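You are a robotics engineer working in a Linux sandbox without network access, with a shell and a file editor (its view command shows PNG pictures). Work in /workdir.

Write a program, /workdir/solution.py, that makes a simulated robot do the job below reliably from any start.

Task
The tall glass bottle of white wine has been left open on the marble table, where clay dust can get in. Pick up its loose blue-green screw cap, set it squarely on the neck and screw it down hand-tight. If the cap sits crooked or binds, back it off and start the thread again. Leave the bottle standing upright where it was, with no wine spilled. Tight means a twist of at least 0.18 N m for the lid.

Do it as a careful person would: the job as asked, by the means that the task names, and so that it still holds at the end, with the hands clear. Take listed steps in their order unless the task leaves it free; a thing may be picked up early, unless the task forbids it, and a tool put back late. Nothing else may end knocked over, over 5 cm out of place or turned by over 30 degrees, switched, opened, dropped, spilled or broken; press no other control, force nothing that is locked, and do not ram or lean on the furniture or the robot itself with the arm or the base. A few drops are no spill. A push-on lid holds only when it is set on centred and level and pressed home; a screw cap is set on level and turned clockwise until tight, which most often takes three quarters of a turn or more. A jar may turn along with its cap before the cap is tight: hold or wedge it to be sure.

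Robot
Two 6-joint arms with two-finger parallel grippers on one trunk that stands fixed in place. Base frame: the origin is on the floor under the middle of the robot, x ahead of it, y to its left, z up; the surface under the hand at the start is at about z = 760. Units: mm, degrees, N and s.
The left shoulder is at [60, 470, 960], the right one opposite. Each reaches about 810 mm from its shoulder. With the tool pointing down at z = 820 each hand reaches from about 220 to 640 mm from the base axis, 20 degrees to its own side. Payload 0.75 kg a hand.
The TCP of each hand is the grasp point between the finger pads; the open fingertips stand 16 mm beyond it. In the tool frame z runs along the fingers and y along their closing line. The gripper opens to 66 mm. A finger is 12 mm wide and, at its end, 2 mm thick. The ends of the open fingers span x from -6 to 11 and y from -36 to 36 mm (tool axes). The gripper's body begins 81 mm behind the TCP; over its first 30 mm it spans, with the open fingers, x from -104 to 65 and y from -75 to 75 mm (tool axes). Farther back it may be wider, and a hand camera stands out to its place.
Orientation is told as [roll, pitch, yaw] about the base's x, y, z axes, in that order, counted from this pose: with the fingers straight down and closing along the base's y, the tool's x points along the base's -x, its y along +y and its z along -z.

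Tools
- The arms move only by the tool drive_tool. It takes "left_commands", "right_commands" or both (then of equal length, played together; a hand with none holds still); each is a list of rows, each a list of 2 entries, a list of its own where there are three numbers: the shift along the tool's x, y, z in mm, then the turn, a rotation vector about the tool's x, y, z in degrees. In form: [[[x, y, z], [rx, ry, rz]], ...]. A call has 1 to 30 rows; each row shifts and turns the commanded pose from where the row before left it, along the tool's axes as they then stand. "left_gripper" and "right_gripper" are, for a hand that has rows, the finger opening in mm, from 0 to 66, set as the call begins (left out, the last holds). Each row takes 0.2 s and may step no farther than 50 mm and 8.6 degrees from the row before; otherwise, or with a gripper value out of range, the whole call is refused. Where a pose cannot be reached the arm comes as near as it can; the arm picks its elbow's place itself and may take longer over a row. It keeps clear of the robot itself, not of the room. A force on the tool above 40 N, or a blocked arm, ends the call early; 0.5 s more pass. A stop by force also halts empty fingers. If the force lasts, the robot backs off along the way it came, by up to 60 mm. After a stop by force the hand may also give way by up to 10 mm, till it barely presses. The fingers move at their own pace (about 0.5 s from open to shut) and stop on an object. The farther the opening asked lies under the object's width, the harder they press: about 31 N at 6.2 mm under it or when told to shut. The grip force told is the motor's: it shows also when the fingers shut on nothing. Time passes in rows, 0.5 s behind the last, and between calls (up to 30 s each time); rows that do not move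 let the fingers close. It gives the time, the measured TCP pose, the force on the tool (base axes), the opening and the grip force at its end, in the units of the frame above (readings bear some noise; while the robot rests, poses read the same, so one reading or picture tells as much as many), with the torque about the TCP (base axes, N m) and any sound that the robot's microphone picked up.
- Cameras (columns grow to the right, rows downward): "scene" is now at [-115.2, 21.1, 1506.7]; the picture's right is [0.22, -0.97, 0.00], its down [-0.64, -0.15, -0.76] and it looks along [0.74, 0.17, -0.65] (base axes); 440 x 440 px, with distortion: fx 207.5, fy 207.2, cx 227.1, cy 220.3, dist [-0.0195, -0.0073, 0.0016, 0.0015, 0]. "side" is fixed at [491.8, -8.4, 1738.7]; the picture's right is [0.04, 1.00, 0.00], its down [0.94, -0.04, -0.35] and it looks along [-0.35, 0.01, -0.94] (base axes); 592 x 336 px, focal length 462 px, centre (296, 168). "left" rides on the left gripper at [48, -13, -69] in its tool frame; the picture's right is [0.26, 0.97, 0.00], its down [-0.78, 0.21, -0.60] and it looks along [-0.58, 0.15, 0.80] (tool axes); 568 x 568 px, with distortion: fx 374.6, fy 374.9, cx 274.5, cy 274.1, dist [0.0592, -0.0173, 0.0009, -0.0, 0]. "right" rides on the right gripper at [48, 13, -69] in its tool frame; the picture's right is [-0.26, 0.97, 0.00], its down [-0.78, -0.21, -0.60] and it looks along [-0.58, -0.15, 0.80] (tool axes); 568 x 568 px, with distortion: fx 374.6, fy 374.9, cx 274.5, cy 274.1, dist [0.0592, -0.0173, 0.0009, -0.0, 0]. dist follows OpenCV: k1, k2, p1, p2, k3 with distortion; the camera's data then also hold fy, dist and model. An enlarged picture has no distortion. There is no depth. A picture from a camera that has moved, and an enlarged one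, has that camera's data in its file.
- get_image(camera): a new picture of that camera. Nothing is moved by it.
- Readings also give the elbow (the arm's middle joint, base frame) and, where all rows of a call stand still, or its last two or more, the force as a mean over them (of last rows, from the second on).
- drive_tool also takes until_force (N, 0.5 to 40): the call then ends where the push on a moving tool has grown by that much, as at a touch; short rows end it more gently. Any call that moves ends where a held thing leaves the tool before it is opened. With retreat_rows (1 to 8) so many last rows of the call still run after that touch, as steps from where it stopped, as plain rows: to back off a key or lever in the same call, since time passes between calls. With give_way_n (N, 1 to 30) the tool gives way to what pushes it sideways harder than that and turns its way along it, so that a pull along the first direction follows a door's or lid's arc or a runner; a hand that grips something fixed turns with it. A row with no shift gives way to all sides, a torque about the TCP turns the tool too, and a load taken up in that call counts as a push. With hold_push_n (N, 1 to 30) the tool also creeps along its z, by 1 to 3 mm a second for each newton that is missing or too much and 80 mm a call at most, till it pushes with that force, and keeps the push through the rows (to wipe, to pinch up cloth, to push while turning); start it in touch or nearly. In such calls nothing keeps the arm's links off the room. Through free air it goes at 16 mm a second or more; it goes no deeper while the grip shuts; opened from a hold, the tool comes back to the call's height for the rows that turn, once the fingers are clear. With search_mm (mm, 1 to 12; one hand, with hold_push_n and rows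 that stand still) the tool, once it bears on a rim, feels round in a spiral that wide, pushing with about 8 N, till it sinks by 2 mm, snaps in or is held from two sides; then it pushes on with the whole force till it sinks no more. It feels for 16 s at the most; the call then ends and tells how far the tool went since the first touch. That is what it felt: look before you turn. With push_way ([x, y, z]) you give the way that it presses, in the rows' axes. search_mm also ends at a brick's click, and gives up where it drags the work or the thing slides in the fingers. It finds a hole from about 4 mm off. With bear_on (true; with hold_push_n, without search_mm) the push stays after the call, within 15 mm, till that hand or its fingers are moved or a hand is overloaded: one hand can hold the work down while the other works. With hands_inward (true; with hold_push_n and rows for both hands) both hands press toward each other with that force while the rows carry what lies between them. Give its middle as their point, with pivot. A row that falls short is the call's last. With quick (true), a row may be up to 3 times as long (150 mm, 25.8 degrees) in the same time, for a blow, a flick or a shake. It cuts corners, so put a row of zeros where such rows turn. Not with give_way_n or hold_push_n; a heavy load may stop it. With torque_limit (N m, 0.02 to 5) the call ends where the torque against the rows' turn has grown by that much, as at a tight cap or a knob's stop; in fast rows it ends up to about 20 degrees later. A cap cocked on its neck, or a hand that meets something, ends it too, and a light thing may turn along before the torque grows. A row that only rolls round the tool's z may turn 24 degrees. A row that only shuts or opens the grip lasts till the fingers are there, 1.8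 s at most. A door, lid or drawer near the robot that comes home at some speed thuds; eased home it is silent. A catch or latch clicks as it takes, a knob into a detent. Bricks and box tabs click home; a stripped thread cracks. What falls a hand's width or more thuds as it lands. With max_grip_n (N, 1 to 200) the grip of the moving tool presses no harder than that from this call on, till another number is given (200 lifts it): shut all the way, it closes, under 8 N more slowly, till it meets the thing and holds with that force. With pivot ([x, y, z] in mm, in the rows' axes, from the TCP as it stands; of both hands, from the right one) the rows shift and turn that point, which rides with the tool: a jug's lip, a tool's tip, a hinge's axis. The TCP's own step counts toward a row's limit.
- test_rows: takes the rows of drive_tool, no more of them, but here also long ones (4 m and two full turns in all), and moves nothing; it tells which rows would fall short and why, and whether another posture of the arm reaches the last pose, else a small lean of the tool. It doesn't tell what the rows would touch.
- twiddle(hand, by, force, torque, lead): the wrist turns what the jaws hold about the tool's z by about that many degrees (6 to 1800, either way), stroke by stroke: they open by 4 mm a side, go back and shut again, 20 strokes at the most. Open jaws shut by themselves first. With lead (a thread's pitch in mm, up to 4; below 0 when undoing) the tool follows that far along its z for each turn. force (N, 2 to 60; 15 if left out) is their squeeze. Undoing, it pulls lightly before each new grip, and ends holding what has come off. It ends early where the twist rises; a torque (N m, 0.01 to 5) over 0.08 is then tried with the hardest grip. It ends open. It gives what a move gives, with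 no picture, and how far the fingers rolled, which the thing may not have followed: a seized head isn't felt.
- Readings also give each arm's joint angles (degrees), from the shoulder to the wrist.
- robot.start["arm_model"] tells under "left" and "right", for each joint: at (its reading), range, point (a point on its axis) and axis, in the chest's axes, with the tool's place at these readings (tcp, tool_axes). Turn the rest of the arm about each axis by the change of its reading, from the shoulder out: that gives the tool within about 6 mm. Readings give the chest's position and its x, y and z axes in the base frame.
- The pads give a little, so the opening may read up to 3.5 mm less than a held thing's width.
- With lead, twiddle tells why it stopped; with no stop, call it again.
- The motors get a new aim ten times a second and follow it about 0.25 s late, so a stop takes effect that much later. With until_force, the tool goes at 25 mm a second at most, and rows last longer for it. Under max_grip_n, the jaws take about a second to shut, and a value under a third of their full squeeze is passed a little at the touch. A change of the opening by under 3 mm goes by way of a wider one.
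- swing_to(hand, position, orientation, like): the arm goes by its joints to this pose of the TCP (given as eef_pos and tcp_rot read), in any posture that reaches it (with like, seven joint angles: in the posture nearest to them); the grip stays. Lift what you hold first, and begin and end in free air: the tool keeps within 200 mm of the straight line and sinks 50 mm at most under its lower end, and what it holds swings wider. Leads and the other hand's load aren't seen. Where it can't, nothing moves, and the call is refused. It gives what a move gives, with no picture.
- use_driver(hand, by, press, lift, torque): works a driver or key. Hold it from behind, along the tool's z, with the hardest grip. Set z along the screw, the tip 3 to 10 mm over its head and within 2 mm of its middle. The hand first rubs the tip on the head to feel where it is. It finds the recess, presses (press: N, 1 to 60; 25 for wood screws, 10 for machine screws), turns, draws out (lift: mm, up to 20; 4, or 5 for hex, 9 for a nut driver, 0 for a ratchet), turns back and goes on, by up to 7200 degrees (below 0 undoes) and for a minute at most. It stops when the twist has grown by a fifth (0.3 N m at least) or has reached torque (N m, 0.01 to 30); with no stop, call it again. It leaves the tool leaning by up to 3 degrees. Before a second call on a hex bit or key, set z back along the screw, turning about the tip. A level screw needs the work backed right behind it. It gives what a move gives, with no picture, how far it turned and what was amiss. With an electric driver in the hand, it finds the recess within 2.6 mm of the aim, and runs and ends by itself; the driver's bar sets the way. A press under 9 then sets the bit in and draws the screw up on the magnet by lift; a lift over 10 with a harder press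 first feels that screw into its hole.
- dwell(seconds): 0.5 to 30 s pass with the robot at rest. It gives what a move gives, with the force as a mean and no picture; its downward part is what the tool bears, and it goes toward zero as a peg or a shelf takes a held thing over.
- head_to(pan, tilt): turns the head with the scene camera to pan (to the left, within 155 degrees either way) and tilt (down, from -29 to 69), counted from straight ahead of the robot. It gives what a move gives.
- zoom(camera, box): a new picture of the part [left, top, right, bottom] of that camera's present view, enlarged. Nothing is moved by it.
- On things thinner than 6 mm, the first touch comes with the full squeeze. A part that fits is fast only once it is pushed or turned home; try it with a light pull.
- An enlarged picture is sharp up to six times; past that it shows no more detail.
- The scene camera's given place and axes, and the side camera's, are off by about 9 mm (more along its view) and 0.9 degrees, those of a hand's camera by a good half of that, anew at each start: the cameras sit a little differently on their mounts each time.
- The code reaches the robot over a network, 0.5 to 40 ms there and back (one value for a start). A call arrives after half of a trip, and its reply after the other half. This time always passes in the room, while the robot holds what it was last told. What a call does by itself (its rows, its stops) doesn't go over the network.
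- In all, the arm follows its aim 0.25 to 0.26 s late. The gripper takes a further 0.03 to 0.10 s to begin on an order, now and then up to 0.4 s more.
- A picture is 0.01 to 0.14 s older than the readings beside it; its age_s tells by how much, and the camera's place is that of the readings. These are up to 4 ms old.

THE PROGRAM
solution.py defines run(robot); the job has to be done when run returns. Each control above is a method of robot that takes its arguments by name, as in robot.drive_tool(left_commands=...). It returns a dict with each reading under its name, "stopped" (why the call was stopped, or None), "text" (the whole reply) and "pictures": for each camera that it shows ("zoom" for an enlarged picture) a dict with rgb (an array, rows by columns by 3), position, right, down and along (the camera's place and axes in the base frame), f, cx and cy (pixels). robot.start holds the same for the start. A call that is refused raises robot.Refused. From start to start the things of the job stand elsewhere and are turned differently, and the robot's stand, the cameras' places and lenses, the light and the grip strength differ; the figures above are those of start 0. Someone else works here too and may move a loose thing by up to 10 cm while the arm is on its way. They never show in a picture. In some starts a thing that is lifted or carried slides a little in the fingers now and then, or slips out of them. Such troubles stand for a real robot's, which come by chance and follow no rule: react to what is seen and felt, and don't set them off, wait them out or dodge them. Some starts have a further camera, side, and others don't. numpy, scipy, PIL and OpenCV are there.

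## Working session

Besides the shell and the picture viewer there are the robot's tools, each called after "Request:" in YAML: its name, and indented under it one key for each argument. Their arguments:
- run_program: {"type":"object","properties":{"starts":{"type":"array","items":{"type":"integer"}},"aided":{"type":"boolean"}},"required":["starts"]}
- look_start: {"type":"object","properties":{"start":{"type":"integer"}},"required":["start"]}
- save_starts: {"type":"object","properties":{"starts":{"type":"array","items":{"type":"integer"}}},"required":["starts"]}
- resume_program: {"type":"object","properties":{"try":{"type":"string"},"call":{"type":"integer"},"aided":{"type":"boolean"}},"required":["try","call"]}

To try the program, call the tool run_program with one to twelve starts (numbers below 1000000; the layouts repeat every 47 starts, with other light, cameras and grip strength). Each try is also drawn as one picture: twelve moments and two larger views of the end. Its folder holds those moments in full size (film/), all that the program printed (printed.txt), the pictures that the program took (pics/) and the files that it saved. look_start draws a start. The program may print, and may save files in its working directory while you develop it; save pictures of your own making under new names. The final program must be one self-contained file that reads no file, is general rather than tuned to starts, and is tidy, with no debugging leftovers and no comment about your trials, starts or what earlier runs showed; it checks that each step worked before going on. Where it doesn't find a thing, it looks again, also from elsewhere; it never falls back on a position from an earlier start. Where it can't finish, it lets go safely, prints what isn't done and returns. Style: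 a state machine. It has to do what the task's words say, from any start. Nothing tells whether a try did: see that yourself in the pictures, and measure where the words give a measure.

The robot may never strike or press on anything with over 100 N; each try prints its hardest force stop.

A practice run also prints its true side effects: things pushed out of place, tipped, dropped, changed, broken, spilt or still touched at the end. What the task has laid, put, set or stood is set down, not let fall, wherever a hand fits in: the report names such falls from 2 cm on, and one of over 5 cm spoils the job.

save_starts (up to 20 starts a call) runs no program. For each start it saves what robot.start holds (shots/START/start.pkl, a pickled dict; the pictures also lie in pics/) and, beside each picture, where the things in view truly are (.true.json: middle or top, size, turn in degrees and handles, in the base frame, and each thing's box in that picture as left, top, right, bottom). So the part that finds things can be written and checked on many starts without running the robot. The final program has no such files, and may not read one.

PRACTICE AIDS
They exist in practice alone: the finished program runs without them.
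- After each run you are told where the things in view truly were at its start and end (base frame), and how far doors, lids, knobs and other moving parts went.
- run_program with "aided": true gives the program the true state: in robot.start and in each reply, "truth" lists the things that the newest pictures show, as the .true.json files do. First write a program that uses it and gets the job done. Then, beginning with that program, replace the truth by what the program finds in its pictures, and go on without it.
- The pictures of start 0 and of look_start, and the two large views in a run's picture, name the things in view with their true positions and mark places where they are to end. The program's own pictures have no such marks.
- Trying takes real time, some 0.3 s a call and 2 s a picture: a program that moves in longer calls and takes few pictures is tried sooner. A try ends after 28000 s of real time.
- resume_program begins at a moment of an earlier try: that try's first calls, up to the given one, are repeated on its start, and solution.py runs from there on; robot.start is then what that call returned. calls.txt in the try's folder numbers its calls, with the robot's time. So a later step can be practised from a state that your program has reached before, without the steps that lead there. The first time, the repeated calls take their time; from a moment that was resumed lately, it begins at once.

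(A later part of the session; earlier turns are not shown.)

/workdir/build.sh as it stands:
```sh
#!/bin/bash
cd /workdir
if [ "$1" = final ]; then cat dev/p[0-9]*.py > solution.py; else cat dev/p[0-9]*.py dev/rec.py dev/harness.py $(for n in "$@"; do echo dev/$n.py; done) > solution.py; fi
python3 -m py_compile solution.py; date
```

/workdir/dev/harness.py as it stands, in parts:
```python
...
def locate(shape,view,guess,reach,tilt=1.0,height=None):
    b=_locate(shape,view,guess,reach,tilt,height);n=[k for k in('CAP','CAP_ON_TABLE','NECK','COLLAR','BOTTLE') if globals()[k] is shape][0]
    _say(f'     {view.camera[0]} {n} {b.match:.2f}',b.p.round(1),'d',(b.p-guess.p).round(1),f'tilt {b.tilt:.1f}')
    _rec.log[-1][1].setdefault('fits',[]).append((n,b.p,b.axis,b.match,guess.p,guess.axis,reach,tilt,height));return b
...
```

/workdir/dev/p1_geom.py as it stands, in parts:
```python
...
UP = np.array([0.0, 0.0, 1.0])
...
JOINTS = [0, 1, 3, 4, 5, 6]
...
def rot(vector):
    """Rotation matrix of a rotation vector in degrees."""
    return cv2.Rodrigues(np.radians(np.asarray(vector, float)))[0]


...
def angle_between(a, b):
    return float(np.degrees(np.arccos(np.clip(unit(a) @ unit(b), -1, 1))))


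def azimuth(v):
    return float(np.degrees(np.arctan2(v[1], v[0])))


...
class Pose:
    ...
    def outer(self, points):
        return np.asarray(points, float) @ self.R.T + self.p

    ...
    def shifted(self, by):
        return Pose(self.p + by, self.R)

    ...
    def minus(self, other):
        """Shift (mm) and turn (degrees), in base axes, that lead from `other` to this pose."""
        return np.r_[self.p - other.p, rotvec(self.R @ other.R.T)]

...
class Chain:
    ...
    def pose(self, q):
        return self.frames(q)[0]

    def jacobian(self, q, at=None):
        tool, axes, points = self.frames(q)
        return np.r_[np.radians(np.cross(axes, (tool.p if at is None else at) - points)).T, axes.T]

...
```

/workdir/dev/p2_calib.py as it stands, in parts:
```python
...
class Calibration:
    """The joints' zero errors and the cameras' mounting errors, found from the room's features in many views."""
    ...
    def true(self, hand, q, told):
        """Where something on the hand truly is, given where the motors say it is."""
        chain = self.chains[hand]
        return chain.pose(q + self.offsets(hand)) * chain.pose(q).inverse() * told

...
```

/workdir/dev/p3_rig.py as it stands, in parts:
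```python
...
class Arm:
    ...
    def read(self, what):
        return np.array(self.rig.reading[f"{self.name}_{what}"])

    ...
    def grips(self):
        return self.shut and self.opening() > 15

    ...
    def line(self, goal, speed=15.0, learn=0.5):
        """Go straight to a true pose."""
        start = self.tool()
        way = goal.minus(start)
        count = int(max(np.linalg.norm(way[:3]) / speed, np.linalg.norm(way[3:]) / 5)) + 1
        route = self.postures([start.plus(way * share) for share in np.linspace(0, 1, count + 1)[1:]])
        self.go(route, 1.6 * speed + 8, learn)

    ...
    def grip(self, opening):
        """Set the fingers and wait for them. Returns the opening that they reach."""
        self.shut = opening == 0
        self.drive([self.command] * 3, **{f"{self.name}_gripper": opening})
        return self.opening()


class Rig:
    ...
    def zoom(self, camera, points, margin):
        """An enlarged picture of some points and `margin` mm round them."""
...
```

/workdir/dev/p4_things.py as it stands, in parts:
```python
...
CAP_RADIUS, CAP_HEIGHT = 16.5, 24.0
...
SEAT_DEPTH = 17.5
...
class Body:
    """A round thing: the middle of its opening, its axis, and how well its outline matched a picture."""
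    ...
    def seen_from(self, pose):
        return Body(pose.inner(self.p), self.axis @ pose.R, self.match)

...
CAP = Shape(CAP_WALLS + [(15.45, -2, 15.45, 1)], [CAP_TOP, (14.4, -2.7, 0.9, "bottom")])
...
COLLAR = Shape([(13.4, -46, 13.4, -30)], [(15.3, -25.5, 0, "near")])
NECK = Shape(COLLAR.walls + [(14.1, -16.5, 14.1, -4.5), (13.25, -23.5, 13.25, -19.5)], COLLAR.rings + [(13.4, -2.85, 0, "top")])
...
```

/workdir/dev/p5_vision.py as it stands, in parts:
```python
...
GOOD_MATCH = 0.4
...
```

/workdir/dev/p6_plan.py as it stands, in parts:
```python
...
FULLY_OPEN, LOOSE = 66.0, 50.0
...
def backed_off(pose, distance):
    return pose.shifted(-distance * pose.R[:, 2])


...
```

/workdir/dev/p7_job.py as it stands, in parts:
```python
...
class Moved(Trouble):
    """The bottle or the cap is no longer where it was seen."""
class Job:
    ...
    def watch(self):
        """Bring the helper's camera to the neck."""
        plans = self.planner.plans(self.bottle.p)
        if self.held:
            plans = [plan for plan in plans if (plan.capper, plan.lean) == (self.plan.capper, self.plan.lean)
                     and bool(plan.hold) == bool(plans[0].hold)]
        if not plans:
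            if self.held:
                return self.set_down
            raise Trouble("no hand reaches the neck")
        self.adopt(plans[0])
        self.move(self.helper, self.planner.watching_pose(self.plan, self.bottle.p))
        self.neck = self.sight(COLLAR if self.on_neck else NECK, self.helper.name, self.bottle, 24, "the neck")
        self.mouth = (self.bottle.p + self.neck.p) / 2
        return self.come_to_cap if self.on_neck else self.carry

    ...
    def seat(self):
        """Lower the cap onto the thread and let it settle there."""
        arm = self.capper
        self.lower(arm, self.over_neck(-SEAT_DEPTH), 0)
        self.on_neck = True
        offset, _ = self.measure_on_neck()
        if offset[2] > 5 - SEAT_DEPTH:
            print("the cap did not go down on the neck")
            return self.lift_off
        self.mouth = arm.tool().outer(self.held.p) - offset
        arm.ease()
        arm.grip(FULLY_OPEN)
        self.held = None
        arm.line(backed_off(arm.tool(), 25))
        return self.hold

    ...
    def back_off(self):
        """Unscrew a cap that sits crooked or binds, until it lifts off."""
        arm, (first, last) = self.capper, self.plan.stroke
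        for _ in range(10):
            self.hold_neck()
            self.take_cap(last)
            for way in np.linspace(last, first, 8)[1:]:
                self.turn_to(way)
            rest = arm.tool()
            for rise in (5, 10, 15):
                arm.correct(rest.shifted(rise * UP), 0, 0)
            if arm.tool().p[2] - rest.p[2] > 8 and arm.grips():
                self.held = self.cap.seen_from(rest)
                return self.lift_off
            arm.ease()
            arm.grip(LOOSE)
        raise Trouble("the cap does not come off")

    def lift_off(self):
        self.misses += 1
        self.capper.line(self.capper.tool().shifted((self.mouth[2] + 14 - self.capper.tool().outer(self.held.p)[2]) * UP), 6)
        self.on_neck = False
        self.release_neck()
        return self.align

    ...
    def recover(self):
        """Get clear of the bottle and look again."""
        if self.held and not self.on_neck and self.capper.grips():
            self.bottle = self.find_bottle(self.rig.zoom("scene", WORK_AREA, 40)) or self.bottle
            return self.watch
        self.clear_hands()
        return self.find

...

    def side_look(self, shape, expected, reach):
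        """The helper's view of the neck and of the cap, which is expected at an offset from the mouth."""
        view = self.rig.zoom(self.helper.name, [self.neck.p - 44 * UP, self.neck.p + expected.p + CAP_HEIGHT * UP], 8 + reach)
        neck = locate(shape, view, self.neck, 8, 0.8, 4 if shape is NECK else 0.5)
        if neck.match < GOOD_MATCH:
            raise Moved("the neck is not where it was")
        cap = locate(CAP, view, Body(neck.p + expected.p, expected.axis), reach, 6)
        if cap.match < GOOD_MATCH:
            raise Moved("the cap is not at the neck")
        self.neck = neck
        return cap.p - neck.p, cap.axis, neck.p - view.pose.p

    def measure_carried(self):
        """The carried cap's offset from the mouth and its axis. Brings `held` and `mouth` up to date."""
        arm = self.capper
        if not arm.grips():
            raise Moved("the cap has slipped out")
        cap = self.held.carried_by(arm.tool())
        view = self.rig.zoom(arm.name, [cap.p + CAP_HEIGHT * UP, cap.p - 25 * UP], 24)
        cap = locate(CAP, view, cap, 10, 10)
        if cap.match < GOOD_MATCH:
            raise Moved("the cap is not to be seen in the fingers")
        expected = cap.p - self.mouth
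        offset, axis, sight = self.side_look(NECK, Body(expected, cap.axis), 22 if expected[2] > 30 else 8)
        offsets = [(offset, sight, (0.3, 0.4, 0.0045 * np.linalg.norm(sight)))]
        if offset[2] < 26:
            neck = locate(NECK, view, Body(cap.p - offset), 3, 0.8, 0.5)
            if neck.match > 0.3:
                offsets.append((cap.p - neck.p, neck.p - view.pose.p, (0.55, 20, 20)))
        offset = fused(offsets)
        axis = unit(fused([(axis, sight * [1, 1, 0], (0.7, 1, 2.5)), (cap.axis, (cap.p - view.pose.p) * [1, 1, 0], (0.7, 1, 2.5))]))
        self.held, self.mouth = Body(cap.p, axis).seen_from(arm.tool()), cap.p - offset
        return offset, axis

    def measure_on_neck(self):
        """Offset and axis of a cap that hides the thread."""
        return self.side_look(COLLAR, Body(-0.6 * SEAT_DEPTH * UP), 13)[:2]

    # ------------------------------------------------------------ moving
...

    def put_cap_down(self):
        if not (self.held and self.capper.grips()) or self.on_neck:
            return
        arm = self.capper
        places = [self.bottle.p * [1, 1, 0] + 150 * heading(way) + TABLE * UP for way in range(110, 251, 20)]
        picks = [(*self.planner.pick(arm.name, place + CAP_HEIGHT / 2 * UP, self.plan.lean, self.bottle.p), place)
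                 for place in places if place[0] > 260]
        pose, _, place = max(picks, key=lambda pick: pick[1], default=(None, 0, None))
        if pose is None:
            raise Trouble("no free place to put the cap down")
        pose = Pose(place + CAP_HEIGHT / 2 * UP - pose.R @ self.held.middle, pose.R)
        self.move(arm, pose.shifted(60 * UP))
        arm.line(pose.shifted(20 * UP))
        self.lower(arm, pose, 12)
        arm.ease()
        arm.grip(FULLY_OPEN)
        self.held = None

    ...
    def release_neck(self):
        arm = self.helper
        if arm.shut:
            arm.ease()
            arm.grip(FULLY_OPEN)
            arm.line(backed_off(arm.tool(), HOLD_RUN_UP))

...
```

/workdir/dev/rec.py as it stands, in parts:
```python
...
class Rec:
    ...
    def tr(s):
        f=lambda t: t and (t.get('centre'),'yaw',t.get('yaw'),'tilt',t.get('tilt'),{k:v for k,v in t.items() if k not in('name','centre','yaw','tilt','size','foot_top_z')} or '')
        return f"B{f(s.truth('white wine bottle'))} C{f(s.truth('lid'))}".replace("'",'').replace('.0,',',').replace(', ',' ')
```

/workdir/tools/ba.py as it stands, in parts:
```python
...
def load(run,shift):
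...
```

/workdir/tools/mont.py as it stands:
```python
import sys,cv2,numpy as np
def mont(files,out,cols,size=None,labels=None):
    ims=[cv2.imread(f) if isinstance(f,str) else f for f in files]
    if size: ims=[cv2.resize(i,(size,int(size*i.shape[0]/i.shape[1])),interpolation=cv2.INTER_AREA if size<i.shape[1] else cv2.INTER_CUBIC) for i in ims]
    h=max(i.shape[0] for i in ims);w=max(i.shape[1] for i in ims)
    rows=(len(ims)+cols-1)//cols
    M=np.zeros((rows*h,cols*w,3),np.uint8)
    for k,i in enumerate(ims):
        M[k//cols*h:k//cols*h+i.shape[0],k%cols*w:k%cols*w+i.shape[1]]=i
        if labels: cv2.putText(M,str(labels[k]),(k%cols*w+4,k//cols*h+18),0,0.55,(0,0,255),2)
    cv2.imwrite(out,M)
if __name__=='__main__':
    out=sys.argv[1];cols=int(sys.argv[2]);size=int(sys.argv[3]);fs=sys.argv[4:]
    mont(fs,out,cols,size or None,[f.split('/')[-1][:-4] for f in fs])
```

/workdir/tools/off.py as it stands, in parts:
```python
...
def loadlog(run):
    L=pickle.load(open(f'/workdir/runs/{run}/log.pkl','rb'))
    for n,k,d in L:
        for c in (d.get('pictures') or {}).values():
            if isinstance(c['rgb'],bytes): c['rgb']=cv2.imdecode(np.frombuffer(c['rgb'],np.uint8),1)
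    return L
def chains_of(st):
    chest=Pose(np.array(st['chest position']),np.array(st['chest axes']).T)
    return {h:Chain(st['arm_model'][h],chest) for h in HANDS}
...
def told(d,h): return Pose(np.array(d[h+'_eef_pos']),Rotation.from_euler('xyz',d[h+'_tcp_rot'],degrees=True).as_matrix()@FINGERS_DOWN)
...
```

View /workdir/out/a.png

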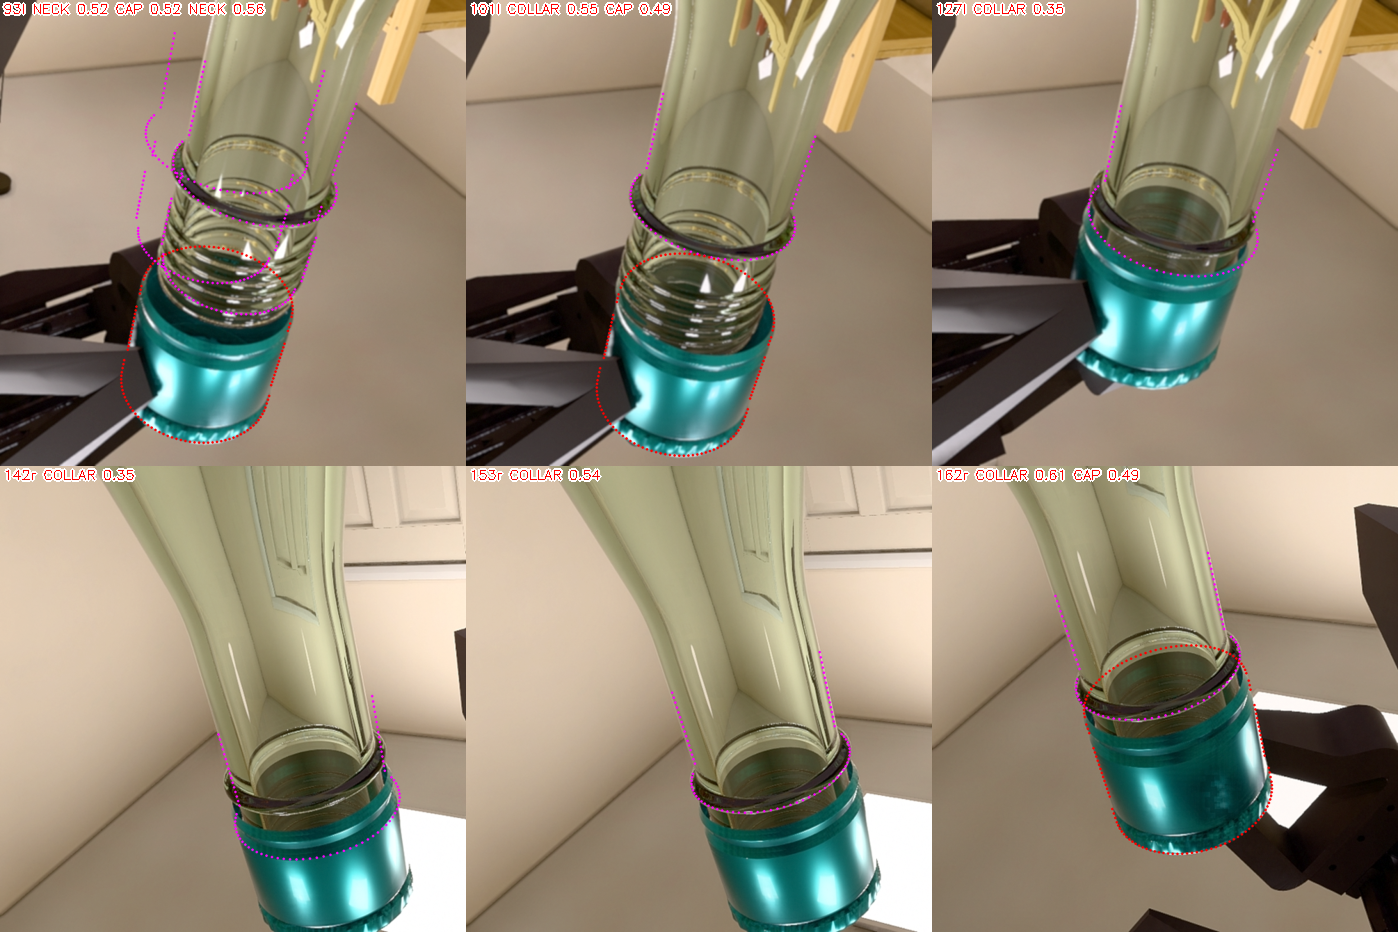

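```bash
cd /workdir && cat > tools/trace.py <<'EOF'
import sys
exec(open('/workdir/tools/off.py').read())
run,h,a,b=sys.argv[1],sys.argv[2],int(sys.argv[3]),int(sys.argv[4])
L=loadlog(run);c=Calibration(chains_of(L[0][2]));c.values=pickle.load(open(f'/workdir/runs/{run}/cal.pkl','rb'));last={};tr={}
for k,(n,ar,d) in enumerate(L):
    last.update(d)
    for t in d.get('truth') or []: tr[t['name']]=t
    if a<=k<=b and n not in('zoom','get_image'):
        T=c.true(h,np.array(last[h+'_joint angles'])[JOINTS],told(last,h))
        print(k,n[:5],f"t{last['t']:.1f}",T.p.round(1),'az %.1f lean %.1f'%(azimuth(T.R[:,2]),angle_between(T.R[:,2],-UP)),'F',last[h+'_contact_force'],'w',last[h+'_gripper_width'],'q',np.array(last[h+'_joint angles'])[JOINTS],'C',tr.get('lid',{}).get('centre'),'B',tr.get('white wine bottle',{}).get('centre'),d.get('stopped') or '')
EOF
python3 tools/trace.py 024_start110 right 66 128
```

```text
68 drive t51.9 [ 394.3   -8.6 1108.7] az 82.6 lean 46.1 F [16.4, 16.6, 6.3] w 31.4 q [ 44.5  18.6  67.8  32.2  56.7 -44.7] C [406.0, -2.0, 1093.0] B [405.0, 2.0, 908.0] 
69 drive t52.7 [ 395.7   -7.9 1101.8] az 82.7 lean 45.5 F [-7.5, -9.3, -2.6] w 31.4 q [ 44.5  19.1  68.2  32.   56.4 -44.6] C [408.0, -1.0, 1086.0] B [405.0, 2.0, 908.0] 
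70 drive t53.4 [ 393.3   -7.5 1099.2] az 83.9 lean 45.1 F [-6.2, -5.5, -2.0] w 31.4 q [ 44.6  19.4  68.2  32.4  57.1 -45.2] C [405.0, -1.0, 1083.0] B [405.0, 2.0, 908.0] 
71 drive t54.2 [ 393.9   -7.8 1107. ] az 82.8 lean 46.1 F [12.8, 12.2, 3.5] w 31.4 q [ 44.6  18.7  68.1  32.3  56.5 -45.2] C [406.0, -1.0, 1091.0] B [405.0, 2.0, 908.0] 
72 drive t55.1 [ 394.5   -7.  1099.7] az 83.6 lean 45.3 F [-11.5, -10.8, -5.6] w 31.4 q [ 44.6  19.4  68.   32.3  56.9 -45.3] C [406.0, 0.0, 1084.0] B [405.0, 2.0, 908.0] 
73 drive t55.9 [ 394.4   -7.7 1102.9] az 83.2 lean 45.5 F [14.5, 13.6, 4.3] w 31.4 q [ 44.6  19.1  68.   32.1  56.9 -45. ] C [406.0, -1.0, 1087.0] B [405.0, 2.0, 908.0] 
76 drive t57.2 [ 394.9   -7.1 1094.4] az 82.8 lean 45.4 F [2.8, 1.8, 6.8] w 31.4 q [ 44.7  19.1  69.6  32.3  55.3 -45.6] C [407.0, -1.0, 1078.0] B [405.0, 2.0, 908.0] 
77 drive t58.1 [ 394.4   -4.7 1094.4] az 83.1 lean 45.0 F [-6.8, -8.7, -3.6] w 31.4 q [ 44.9  19.7  68.6  31.9  55.9 -45.4] C [406.0, 2.0, 1078.0] B [405.0, 2.0, 908.0] 
78 drive t58.8 [ 396.    -5.5 1094.6] az 83.1 lean 45.3 F [2.1, 3.2, 5.6] w 31.4 q [ 44.7  19.7  68.6  32.2  55.8 -45.6] C [408.0, 1.0, 1079.0] B [405.0, 2.0, 908.0] 
79 drive t59.6 [ 394.3   -5.8 1090.2] az 83.6 lean 44.8 F [4.7, 4.3, 5.9] w 31.4 q [ 44.7  19.7  69.2  32.3  55.8 -45.5] C [406.0, 1.0, 1074.0] B [405.0, 2.0, 908.0] 
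80 drive t60.3 [ 392.6   -7.  1092.3] az 83.3 lean 45.1 F [15.6, 14.5, 5.3] w 31.4 q [ 44.8  19.1  69.9  32.4  55.4 -45.5] C [405.0, 0.0, 1076.0] B [405.0, 2.0, 908.0] 
81 drive t61.1 [ 392.    -6.8 1092.5] az 83.4 lean 45.1 F [-9.7, -10.7, -2.6] w 31.4 q [ 44.8  19.   69.9  32.4  55.5 -45.9] C [404.0, 0.0, 1076.0] B [405.0, 2.0, 908.0] 
82 drive t61.8 [ 393.3   -5.  1090.1] az 83.6 lean 45.0 F [-14.9, -12.9, -7.7] w 31.4 q [ 44.9  19.5  69.6  32.5  55.5 -45.8] C [405.0, 1.0, 1074.0] B [405.0, 2.0, 908.0] 
83 drive t62.6 [ 394.7   -5.4 1092.6] az 83.6 lean 45.1 F [-13.0, -13.8, -7.8] w 31.4 q [ 44.7  19.7  69.   32.5  55.8 -45.6] C [406.0, 1.0, 1076.0] B [405.0, 2.0, 908.0] 
84 drive t63.3 [ 392.    -4.5 1091.2] az 83.6 lean 44.7 F [16.8, 15.4, 5.1] w 31.4 q [ 45.1  19.7  69.1  32.   55.9 -44.9] C [404.0, 2.0, 1075.0] B [405.0, 2.0, 908.0] 
87 drive t64.7 [ 391.3   -4.7 1091.2] az 83.7 lean 44.6 F [1.5, 1.3, -5.4] w 31.4 q [ 45.1  19.6  69.1  31.9  56.  -44.8] C [403.0, 2.0, 1075.0] B [405.0, 2.0, 908.0] 
88 drive t65.5 [ 394.1   -5.4 1094.1] az 83.2 lean 45.1 F [4.9, 6.5, -3.0] w 31.4 q [ 44.8  19.6  68.8  32.1  55.9 -45.6] C [406.0, 1.0, 1078.0] B [405.0, 2.0, 908.0] 
89 drive t66.2 [ 394.7   -5.1 1095.8] az 82.9 lean 45.3 F [-1.0, -0.6, -7.3] w 31.4 q [ 44.8  19.5  68.6  32.   55.9 -45.2] C [407.0, 1.0, 1080.0] B [405.0, 2.0, 908.0] 
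90 drive t67.0 [ 393.9   -4.2 1092.6] az 83.1 lean 45.2 F [14.7, 13.9, 6.7] w 31.4 q [ 45.   19.5  69.2  32.1  55.3 -45.4] C [406.0, 2.0, 1076.0] B [405.0, 2.0, 908.0] 
91 drive t67.7 [ 393.1   -4.9 1092.1] az 83.4 lean 45.0 F [-1.4, 0.0, -5.7] w 31.4 q [ 45.   19.5  69.3  32.1  55.6 -45.5] C [405.0, 1.0, 1076.0] B [405.0, 2.0, 908.0] 
94 drive t69.1 [ 394.7   -4.6 1093.6] az 83.0 lean 45.6 F [9.7, 9.8, 4.2] w 31.4 q [ 44.8  19.5  69.2  32.6  55.2 -45.7] C [407.0, 2.0, 1078.0] B [405.0, 2.0, 908.0] 
95 drive t69.8 [ 394.5   -3.4 1091. ] az 82.8 lean 45.7 F [13.3, 11.3, 6.6] w 31.4 q [ 45.   19.5  69.8  32.6  54.4 -45.7] C [406.0, 3.0, 1075.0] B [405.0, 2.0, 908.0] 
96 drive t70.6 [ 394.4   -3.4 1090.5] az 83.0 lean 45.8 F [10.9, 12.4, 6.7] w 31.4 q [ 44.9  19.5  70.   32.9  54.3 -46.2] C [406.0, 3.0, 1074.0] B [405.0, 2.0, 908.0] 
97 drive t71.5 [ 395.    -3.9 1084.4] az 82.8 lean 45.9 F [14.1, 16.2, 7.2] w 31.4 q [ 44.8  19.4  71.3  33.4  53.1 -46.8] C [407.0, 3.0, 1068.0] B [405.0, 2.0, 908.0] 
98 drive t72.3 [ 394.6   -4.2 1084.4] az 83.0 lean 46.1 F [14.2, 15.7, 6.8] w 31.4 q [ 44.7  19.3  71.5  33.8  53.1 -47.6] C [407.0, 3.0, 1068.0] B [405.0, 2.0, 908.0] 
99 drive t73.0 [ 395.1   -3.4 1084.3] az 82.9 lean 46.4 F [7.1, 4.3, 13.8] w 31.4 q [ 44.8  19.3  71.6  34.   52.6 -47.7] C [407.0, 3.0, 1068.0] B [405.0, 2.0, 908.0] 
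100 drive t74.0 [ 395.4   -2.7 1083.9] az 82.7 lean 46.5 F [8.8, 5.8, 15.6] w 31.5 q [ 44.8  19.3  71.8  34.1  52.4 -47.4] C [407.0, 4.0, 1068.0] B [405.0, 2.0, 908.0] 
102 drive t75.5 [ 395.7   -2.2 1100.1] az 82.6 lean 46.6 F [-14.2, -14.2, -8.9] w 31.4 q [ 44.8  19.5  68.6  33.   54.8 -45.6] C [408.0, 5.0, 1084.0] B [405.0, 2.0, 908.0] 
105 drive t76.8 [ 395.6   -5.8 1094.2] az 82.8 lean 46.3 F [16.2, 16.9, 6.1] w 31.4 q [ 44.5  19.   70.2  33.4  54.3 -46.8] C [408.0, 1.0, 1078.0] B [405.0, 2.0, 908.0] 
106 drive t77.6 [ 393.9   -6.5 1094.5] az 82.6 lean 46.6 F [16.7, 15.6, 6.3] w 31.4 q [ 44.6  18.5  71.1  33.6  53.6 -47. ] C [406.0, 0.0, 1078.0] B [405.0, 2.0, 908.0] 
107 drive t78.3 [ 393.6   -6.4 1094.5] az 82.7 lean 46.6 F [7.3, 5.8, -1.6] w 31.4 q [ 44.6  18.5  71.1  33.6  53.6 -47. ] C [406.0, 0.0, 1078.0] B [405.0, 2.0, 908.0] 
108 drive t79.1 [ 392.8   -5.4 1095.2] az 82.9 lean 46.9 F [10.6, 10.1, 2.3] w 31.4 q [ 44.7  18.5  71.1  34.1  53.6 -47.7] C [405.0, 1.0, 1079.0] B [405.0, 2.0, 908.0] 
109 drive t79.8 [ 393.2   -6.  1095.3] az 82.8 lean 46.9 F [4.1, 4.7, 0.0] w 31.4 q [ 44.6  18.4  71.1  34.1  53.5 -47.6] C [405.0, 1.0, 1080.0] B [405.0, 2.0, 908.0] 
112 drive t81.2 [ 394.6   -4.5 1089.7] az 82.9 lean 46.6 F [0.7, 0.6, 5.6] w 31.4 q [ 44.7  19.   71.2  33.8  53.2 -47.4] C [407.0, 2.0, 1074.0] B [405.0, 2.0, 908.0] 
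113 drive t82.0 [ 394.2   -4.6 1085.8] az 83.0 lean 46.4 F [15.6, 13.9, 5.2] w 31.4 q [ 44.7  19.   71.8  33.9  52.9 -47.5] C [406.0, 2.0, 1070.0] B [405.0, 2.0, 908.0] 
114 drive t82.7 [ 393.4   -5.3 1084. ] az 83.1 lean 46.2 F [17.8, 16.1, 6.2] w 31.4 q [ 44.7  18.9  72.3  34.   52.8 -47.5] C [405.0, 1.0, 1068.0] B [405.0, 2.0, 908.0] 
115 drive t83.6 [ 394.7   -4.9 1083.8] az 82.9 lean 46.8 F [16.3, 14.1, 6.2] w 31.4 q [ 44.6  18.8  72.6  34.6  52.1 -48.3] C [406.0, 2.0, 1068.0] B [405.0, 2.0, 908.0] 
116 drive t84.3 [ 391.7   -4.5 1081.1] az 82.9 lean 46.5 F [14.9, 11.9, 4.0] w 31.4 q [ 44.9  18.7  73.3  34.3  51.7 -48. ] C [404.0, 2.0, 1065.0] B [405.0, 2.0, 908.0] 
117 drive t85.1 [ 391.5   -5.5 1081.2] az 83.1 lean 46.4 F [8.7, 10.1, 0.7] w 31.4 q [ 44.8  18.6  73.3  34.5  52.  -48.5] C [404.0, 1.0, 1065.0] B [405.0, 2.0, 908.0] 
118 drive t85.8 [ 394.2   -4.3 1073.2] az 83.0 lean 46.0 F [-3.8, -1.6, 2.6] w 31.4 q [ 44.8  19.3  73.7  34.5  51.3 -48.8] C [406.0, 2.0, 1057.0] B [405.0, 2.0, 908.0] 
119 drive t86.7 [ 394.4   -4.5 1071.4] az 83.0 lean 45.9 F [11.8, 12.8, 0.1] w 31.4 q [ 44.8  19.3  73.9  34.6  51.1 -48.8] C [406.0, 2.0, 1055.0] B [405.0, 2.0, 908.0] 
120 drive t87.4 [ 394.5   -4.6 1071.5] az 83.1 lean 46.0 F [13.2, 14.5, 3.3] w 31.4 q [ 44.7  19.3  73.9  34.7  51.1 -49.2] C [406.0, 2.0, 1055.0] B [405.0, 2.0, 908.0] 
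121 drive t88.2 [ 394.    -5.4 1068.5] az 82.9 lean 46.4 F [15.2, 16.9, 3.9] w 31.4 q [ 44.7  19.   75.2  35.5  50.  -50.1] C [406.0, 1.0, 1052.0] B [405.0, 2.0, 908.0] 
122 drive t88.9 [ 393.9   -5.5 1068.5] az 82.9 lean 46.4 F [10.6, 11.3, 2.0] w 31.4 q [ 44.7  19.   75.3  35.5  50.  -50.1] C [406.0, 1.0, 1052.0] B [405.0, 2.0, 908.0] 
123 drive t89.7 [ 393.7   -5.6 1066.5] az 82.9 lean 46.6 F [14.5, 15.8, 4.9] w 31.4 q [ 44.6  18.9  75.8  35.8  49.5 -50.4] C [406.0, 1.0, 1051.0] B [405.0, 1.0, 908.0] 
124 drive t90.4 [ 392.2   -6.3 1066.6] az 82.3 lean 46.8 F [15.2, 13.4, 6.3] w 31.4 q [ 44.9  18.3  76.8  35.8  48.5 -50.8] C [404.0, 1.0, 1051.0] B [405.0, 1.0, 908.0] 
125 drive t91.2 [ 393.    -6.4 1066.3] az 82.5 lean 47.2 F [-11.1, -8.0, 2.1] w 31.4 q [ 44.7  18.4  76.9  36.5  48.5 -51.4] C [405.0, 1.0, 1051.0] B [405.0, 1.0, 908.0] 
126 drive t92.1 [ 393.1   -5.3 1066.1] az 82.4 lean 47.3 F [2.1, 1.4, 12.4] w 31.4 q [ 44.7  18.4  76.9  36.6  48.2 -51.7] C [405.0, 1.0, 1051.0] B [405.0, 2.0, 908.0] 
128 drive t93.0 [ 393.1   -5.1 1066.2] az 82.3 lean 47.6 F [5.3, 6.4, 2.5] w 31.4 q [ 44.7  18.3  77.1  36.8  47.9 -51.7] C [405.0, 2.0, 1050.0] B [405.0, 2.0, 908.0] 
```

```bash
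cd /workdir && cat dev/rec.py && cat > tools/lag.py <<'EOF'
import sys
exec(open('/workdir/tools/off.py').read())
def fine(ch,pose,q):
    q=q.copy()
    for _ in range(4):
        miss=pose.minus(ch.pose(q));q=q+np.linalg.lstsq(np.r_[ch.jacobian(q),0.01*np.eye(6)],np.r_[miss,np.zeros(6)],rcond=None)[0]
    return q
def moves(run,h):
    L=loadlog(run);ch=chains_of(L[0][2])[h];last=dict(L[0][2]);cmd=told(last,h);out=[]
    for k,(n,a,d) in enumerate(L):
        if n=='drive_tool' and a.get(h+'_commands'):
            q0=fine(ch,told(last,h),np.array(last[h+'_joint angles'])[JOINTS]);c0=fine(ch,cmd,q0)
            for s,r in a[h+'_commands']: cmd=cmd*Pose(np.array(s,float),rot(r))
            last.update(d);q1=fine(ch,told(last,h),np.array(last[h+'_joint angles'])[JOINTS]);c1=fine(ch,cmd,q1)
            out.append((k,q0,c0,q1,c1,len(a[h+'_commands'])))
            if d.get('stopped') or 'out of reach' in d.get('text',''): cmd=told(last,h)
        else: last.update(d)
    return out
if __name__=='__main__':
    run,h,a,b=sys.argv[1],sys.argv[2],int(sys.argv[3]),int(sys.argv[4])
    for k,q0,c0,q1,c1,n in moves(run,h):
        if a<=k<=b: print(k,n,' | '.join(f'{c1[j]-q0[j]:5.2f} {q1[j]-q0[j]:5.2f} {c1[j]-q1[j]:5.2f}' for j in range(6)))
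EOF
python3 tools/lag.py 024_start110 right 66 128
```

```text
import pickle as _pickle, time as _time
np.set_printoptions(precision=2, suppress=True, linewidth=170)
class Rec:
    def __init__(s,robot):
        s._r=robot;s.start=robot.start;s.Refused=robot.Refused;s.log=[('start',{},robot.start)]
    def __getattr__(s,name):
        def call(**k):
            try: d=getattr(s._r,name)(**k)
            except s.Refused as e:
                s.log.append((name,k,{'refused':str(e)}));raise
            s.log.append((name,k,d));return d
        return call
    def save(s):
        for n,k,d in s.log:
            for c in (d.get('pictures') or {}).values():
                if not isinstance(c['rgb'],bytes): c['rgb']=cv2.imencode('.png',c['rgb'])[1].tobytes()
        _pickle.dump(s.log,open('log.pkl','wb'))
    def truth(s,name):
        for n,k,d in s.log[::-1]:
            for t in d.get('truth') or []:
                if t['name']==name: return t
    def tr(s):
        f=lambda t: t and (t.get('centre'),'yaw',t.get('yaw'),'tilt',t.get('tilt'),{k:v for k,v in t.items() if k not in('name','centre','yaw','tilt','size','foot_top_z')} or '')
        return f"B{f(s.truth('white wine bottle'))} C{f(s.truth('lid'))}".replace("'",'').replace('.0,',',').replace(', ',' ')
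68 3 -1.09 -0.99 -0.09 | -6.73 -5.16 -1.57 | 13.06 13.18 -0.12 |  4.69  4.70 -0.01 | -10.16 -10.03 -0.12 | -6.56 -6.49 -0.07
69 1  0.03  0.02  0.01 |  1.31  0.52  0.79 | -0.12  0.26 -0.38 | -0.01 -0.21  0.20 | -0.13 -0.23  0.11 | -0.07  0.13 -0.21
70 1  0.08  0.04  0.04 |  0.79  0.24  0.55 | -0.38 -0.03 -0.35 |  0.34  0.37 -0.03 |  0.96  0.65  0.31 | -0.54 -0.53 -0.01
71 1  0.04  0.01  0.03 | -2.13 -0.69 -1.45 | -0.35  0.01 -0.36 | -0.03 -0.02 -0.01 | -0.74 -0.65 -0.10 | -0.01 -0.05  0.04
72 1  0.03 -0.04  0.07 |  1.15  0.79  0.36 | -0.36 -0.16 -0.20 | -0.01  0.06 -0.07 |  0.63  0.46  0.16 |  0.04 -0.12  0.15
73 1  0.18  0.01  0.17 | -1.91 -0.31 -1.60 | -0.20 -0.06 -0.13 | -0.44 -0.19 -0.25 | -0.25 -0.02 -0.23 |  0.54  0.34  0.20
76 1  0.50  0.13  0.37 |  0.91 -0.04  0.95 |  0.82  1.65 -0.83 | -0.23  0.10 -0.33 | -1.11 -1.63  0.52 | -0.24 -0.61  0.37
77 1  0.48  0.24  0.24 |  1.13  0.61  0.51 | -1.62 -1.13 -0.50 | -0.33 -0.46  0.13 |  0.50  0.78 -0.28 |  0.37  0.32  0.05
78 1 -0.24 -0.25  0.01 |  0.51 -0.03  0.54 | -0.10  0.15 -0.26 |  0.38  0.42 -0.04 | -0.02 -0.22  0.19 |  0.05 -0.33  0.38
79 1  0.43  0.09  0.34 |  0.54  0.03  0.51 |  0.20  0.56 -0.36 | -0.04  0.02 -0.06 |  0.19  0.04  0.16 |  0.38  0.14  0.24
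80 1  0.40  0.06  0.34 | -1.77 -0.67 -1.10 | -0.36  0.75 -1.11 | -0.06  0.08 -0.15 | -0.07 -0.46  0.39 |  0.24 -0.05  0.29
81 1  0.34  0.05  0.29 |  1.08 -0.03  1.11 | -1.55  0.00 -1.55 | -0.15  0.00 -0.15 |  0.39  0.05  0.34 |  0.29 -0.30  0.59
82 1 -0.07  0.01 -0.08 |  1.44  0.58  0.86 | -1.96 -0.47 -1.49 | -0.15  0.08 -0.24 |  0.37  0.08  0.29 |  0.54  0.05  0.49
83 1 -0.23 -0.19 -0.04 |  0.86  0.14  0.72 | -1.77 -0.63 -1.14 | -0.24  0.04 -0.28 |  0.54  0.47  0.07 |  0.64  0.14  0.50
84 1  0.45  0.39  0.06 | -1.40 -0.10 -1.31 | -0.11  0.22 -0.33 | -0.39 -0.51  0.12 |  0.13 -0.04  0.17 |  0.67  0.79 -0.12
87 1 -0.20  0.04 -0.24 | -1.31 -0.06 -1.25 | -0.33  0.05 -0.38 |  0.12 -0.05  0.17 |  0.06  0.12 -0.06 | -0.17 -0.00 -0.16
88 1 -0.37 -0.28 -0.10 | -1.25 -0.04 -1.20 | -1.41 -0.26 -1.15 |  0.09  0.17 -0.09 | -0.18 -0.18  0.00 | -0.37 -0.79  0.42
89 1  0.22  0.01  0.21 | -1.20 -0.03 -1.18 | -1.15 -0.18 -0.97 | -0.09 -0.07 -0.02 |  0.00 -0.10  0.11 |  0.50  0.40  0.10
90 1  0.34  0.13  0.21 | -1.18  0.09 -1.26 |  0.02  0.43 -0.41 | -0.02  0.11 -0.13 |  0.11 -0.37  0.47 |  0.10 -0.20  0.30
91 1 -0.18 -0.02 -0.16 | -1.26 -0.07 -1.19 | -0.41  0.10 -0.52 | -0.13 -0.00 -0.13 |  0.47  0.24  0.22 |  0.30 -0.09  0.39
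94 1 -0.31 -0.15 -0.16 | -1.19 -0.08 -1.11 |  0.25  0.13  0.12 |  0.51  0.45  0.06 | -0.71 -0.54 -0.17 | -0.07 -0.19  0.11
95 1  0.30  0.15  0.15 | -1.11  0.05 -1.16 |  0.75  0.47  0.28 |  0.32  0.07  0.24 | -0.83 -0.70 -0.13 | -0.30 -0.04 -0.26
96 1 -0.27 -0.06 -0.21 | -1.16 -0.02 -1.14 |  0.65  0.17  0.48 |  0.50  0.28  0.22 | -0.43 -0.08 -0.35 | -0.73 -0.48 -0.26
97 2 -0.21 -0.06 -0.15 | -1.14 -0.06 -1.08 |  0.99  1.26 -0.27 |  0.45  0.38  0.07 | -0.92 -1.10  0.18 | -0.70 -0.46 -0.25
98 1 -0.15 -0.07 -0.08 | -1.08 -0.12 -0.97 |  0.27  0.27 -0.00 |  0.36  0.38 -0.02 |  0.18 -0.13  0.31 | -0.72 -0.82  0.10
99 1  0.27  0.00  0.27 |  1.11  0.04  1.06 |  0.37  0.10  0.27 | -0.02  0.28 -0.30 | -0.25 -0.38  0.13 |  0.10 -0.17  0.27
100 2  0.32  0.06  0.26 |  1.09  0.03  1.06 |  0.71  0.08  0.63 | -0.30 -0.01 -0.29 | -0.12 -0.31  0.19 |  0.27  0.39 -0.13
102 3  0.25  0.01  0.24 |  0.90  0.08  0.82 | -3.86 -3.14 -0.72 | -0.97 -1.06  0.08 |  2.46  2.43  0.03 |  1.81  1.79  0.02
105 1 -0.34 -0.31 -0.03 | -2.03 -0.41 -1.62 |  1.93  1.60  0.33 |  0.62  0.47  0.15 | -0.85 -0.55 -0.31 | -1.49 -1.26 -0.23
106 1  0.40  0.11  0.29 | -1.95 -0.59 -1.37 |  0.94  0.97 -0.03 |  0.45  0.19  0.26 | -0.79 -0.73 -0.06 | -0.58 -0.22 -0.36
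107 1  0.35  0.01  0.34 | -1.37  0.00 -1.37 | -0.03 -0.00 -0.03 |  0.32  0.06  0.26 | -0.23  0.05 -0.28 | -0.36 -0.09 -0.26
108 1  0.34  0.04  0.30 | -1.37 -0.03 -1.34 | -0.03  0.06 -0.09 |  0.52  0.40  0.12 | -0.38 -0.12 -0.26 | -0.53 -0.56  0.03
109 1 -0.12 -0.06 -0.06 | -1.34 -0.04 -1.30 |  0.37  0.04  0.33 |  0.12 -0.00  0.12 | -0.64 -0.00 -0.64 |  0.03  0.09 -0.06
112 1  0.43  0.06  0.37 |  1.07  0.60  0.47 |  0.33 -0.02  0.35 | -0.18 -0.16 -0.03 | -0.64 -0.25 -0.39 |  0.36  0.14  0.22
113 1  0.37  0.03  0.34 | -1.76  0.04 -1.81 |  0.63  0.58  0.05 | -0.03  0.13 -0.16 | -0.39 -0.35 -0.04 |  0.22 -0.13  0.35
114 1  0.34  0.01  0.33 | -1.79 -0.11 -1.68 |  0.47  0.41  0.05 | -0.15  0.01 -0.16 | -0.04 -0.07  0.03 |  0.35  0.08  0.27
115 1 -0.10 -0.13  0.03 | -1.63 -0.05 -1.58 |  0.43  0.41  0.01 |  0.25  0.64 -0.39 | -0.74 -0.75  0.01 | -0.52 -0.86  0.34
116 1  0.48  0.34  0.13 | -1.62 -0.25 -1.37 |  0.60  0.74 -0.15 | -0.26 -0.25 -0.01 |  0.01 -0.39  0.40 |  0.34  0.24  0.10
117 1 -0.23 -0.08 -0.15 | -1.37 -0.08 -1.29 | -0.14  0.05 -0.20 | -0.01  0.02 -0.03 |  0.40  0.21  0.18 | -0.24 -0.32  0.07
118 1 -0.24 -0.07 -0.17 |  1.07  0.76  0.31 |  0.56  0.21  0.36 |  0.10  0.05  0.05 | -0.70 -0.53 -0.17 | -0.33 -0.36  0.03
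119 1 -0.22 -0.01 -0.21 | -1.93  0.05 -1.97 |  0.78  0.23  0.55 |  0.30  0.02  0.28 | -0.48 -0.17 -0.31 | -0.32  0.06 -0.38
120 1 -0.27 -0.05 -0.23 | -1.93 -0.02 -1.91 |  0.94  0.05  0.89 |  0.56  0.17  0.40 | -0.69 -0.03 -0.66 | -0.84 -0.56 -0.28
121 1 -0.31 -0.06 -0.25 | -1.86 -0.36 -1.49 |  1.26  1.34 -0.07 |  0.73  0.77 -0.04 | -1.17 -1.14 -0.03 | -0.68 -0.84  0.16
122 1 -0.25 -0.00 -0.25 | -1.49 -0.03 -1.47 | -0.07  0.04 -0.12 | -0.04  0.01 -0.04 | -0.03 -0.01 -0.01 |  0.16 -0.01  0.17
123 1 -0.25 -0.04 -0.21 | -1.47 -0.10 -1.37 |  0.80  0.61  0.19 |  0.34  0.46 -0.12 | -0.61 -0.55 -0.07 | -0.42 -0.36 -0.07
124 1  0.34  0.20  0.14 | -1.37 -0.58 -0.79 |  0.88  0.96 -0.09 | -0.12 -0.11 -0.01 | -0.74 -0.90  0.16 | -0.46 -0.37 -0.09
125 1 -0.32 -0.20 -0.12 |  1.50  0.06  1.44 | -0.09  0.12 -0.21 | -0.01  0.63 -0.64 |  0.16 -0.12  0.28 | -0.09 -0.56  0.47
126 2  0.23  0.07  0.16 |  1.52  0.09  1.43 |  0.53 -0.01  0.55 | -0.64  0.16 -0.80 | -0.14 -0.27  0.12 | -0.31 -0.22 -0.09
128 1 -0.01  0.01 -0.02 | -0.27 -0.07 -0.20 | -0.36  0.19 -0.55 | -0.00  0.20 -0.21 |  0.09 -0.28  0.37 |  0.03 -0.12  0.15
```

```bash
cd /workdir && df -h . | tail -1 && du -sh runs/024_start110 && python3 - <<'EOF'
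import re
p='/workdir/dev/p7_job.py';s=open(p).read()
def rep(a,b):
    global s
    assert s.count(a)==1,(s.count(a),a);s=s.replace(a,b)
rep('''        self.neck = self.sight(COLLAR if self.on_neck else NECK, self.helper.name, self.bottle, 24, "the neck")
        self.mouth''','''        if self.on_neck:
            cap = self.sight(CAP, self.helper.name, Body(self.bottle.p - SEAT_DEPTH * UP), 24, "the cap on the neck", 3)
            self.neck = Body(cap.p + SEAT_DEPTH * UP)
        else:
            self.neck = self.sight(NECK, self.helper.name, self.bottle, 24, "the neck")
        self.mouth''')
rep('''        self.on_neck = True
        offset, _ = self.measure_on_neck()''','''        offset, _ = self.measure_on_neck()''')
rep('''        arm.grip(FULLY_OPEN)
        self.held = None
        arm.line(backed_off(arm.tool(), 25))''','''        arm.grip(FULLY_OPEN)
        self.held, self.on_neck = None, True
        arm.line(backed_off(arm.tool(), 25))''')
rep('''                self.held = self.cap.seen_from(rest)
''','''                self.held, self.on_neck = self.cap.seen_from(rest), False
''')
rep('''        self.misses += 1
        self.capper.line(self.capper.tool().shifted((self.mouth[2] + 14 - self.capper.tool().outer(self.held.p)[2]) * UP), 6)
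        self.on_neck = False
        self.release_neck()
''','''        self.misses += 1
        self.lift_clear(14)
''')
rep('''        if self.held and not self.on_neck and self.capper.grips():
''','''        if self.held and self.capper.grips():
            self.lift_clear(40)
''')
rep('''        if not (self.held and self.capper.grips()) or self.on_neck:
            return
        arm = self.capper
''','''        if not (self.held and self.capper.grips()):
            return
        self.lift_clear(40)
        arm = self.capper
''')
rep('''    def put_cap_down(self):''','''    def lift_clear(self, height):
        """If the carried cap is at the neck, lift it straight up to a height over the mouth."""
        tool = self.capper.tool()
        offset = tool.outer(self.held.p) - (self.bottle.p if self.mouth is None else self.mouth)
        if np.hypot(*offset[:2]) < 30 and offset[2] < height:
            self.capper.line(tool.shifted((height - offset[2]) * UP), 6)
        self.release_neck()

    def put_cap_down(self):''')
a=s.index('    def side_look(');b=s.index('    def measure_carried(')
s=s[:a]+'''    def side_look(self, expected, reach):
        """The helper's view of the neck, and in it the cap, which is expected at an offset from the mouth."""
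        view = self.rig.zoom(self.helper.name, [self.neck.p - 44 * UP, self.neck.p + expected.p + CAP_HEIGHT * UP], 8 + reach)
        cap = locate(CAP, view, Body(self.neck.p + expected.p, expected.axis), reach, 6)
        if cap.match < GOOD_MATCH:
            raise Moved("the cap is not at the neck")
        return view, cap

    def keep_neck(self, fits):
        neck = max(fits, key=lambda body: body.match)
        if neck.match < GOOD_MATCH:
            raise Moved("the neck is not where it was")
        self.neck = neck

'''+s[b:]
rep('''        offset, axis, sight = self.side_look(NECK, Body(expected, cap.axis), 22 if expected[2] > 30 else 8)
''','''        side, seen = self.side_look(Body(expected, cap.axis), 22 if expected[2] > 30 else 8)
        self.keep_neck([locate(NECK, side, self.neck, 8, 0.8, 4)])
        offset, axis, sight = seen.p - self.neck.p, seen.axis, self.neck.p - side.pose.p
''')
rep('''        return self.side_look(COLLAR, Body(-0.6 * SEAT_DEPTH * UP), 13)[:2]
''','''        view, cap = self.side_look(Body(-0.6 * SEAT_DEPTH * UP), 13)
        self.keep_neck(locate(COLLAR, view, Body(cap.p + depth * UP), 3, 0.8, 3) for depth in (1, 7, 13, 19))
        return cap.p - self.neck.p, cap.axis
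''')
open(p,'w').write(s)
EOF
./build.sh
```

```text
/dev/vda        252G  2.9G   79G   4% /
64M	runs/024_start110
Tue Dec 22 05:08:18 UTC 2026
```

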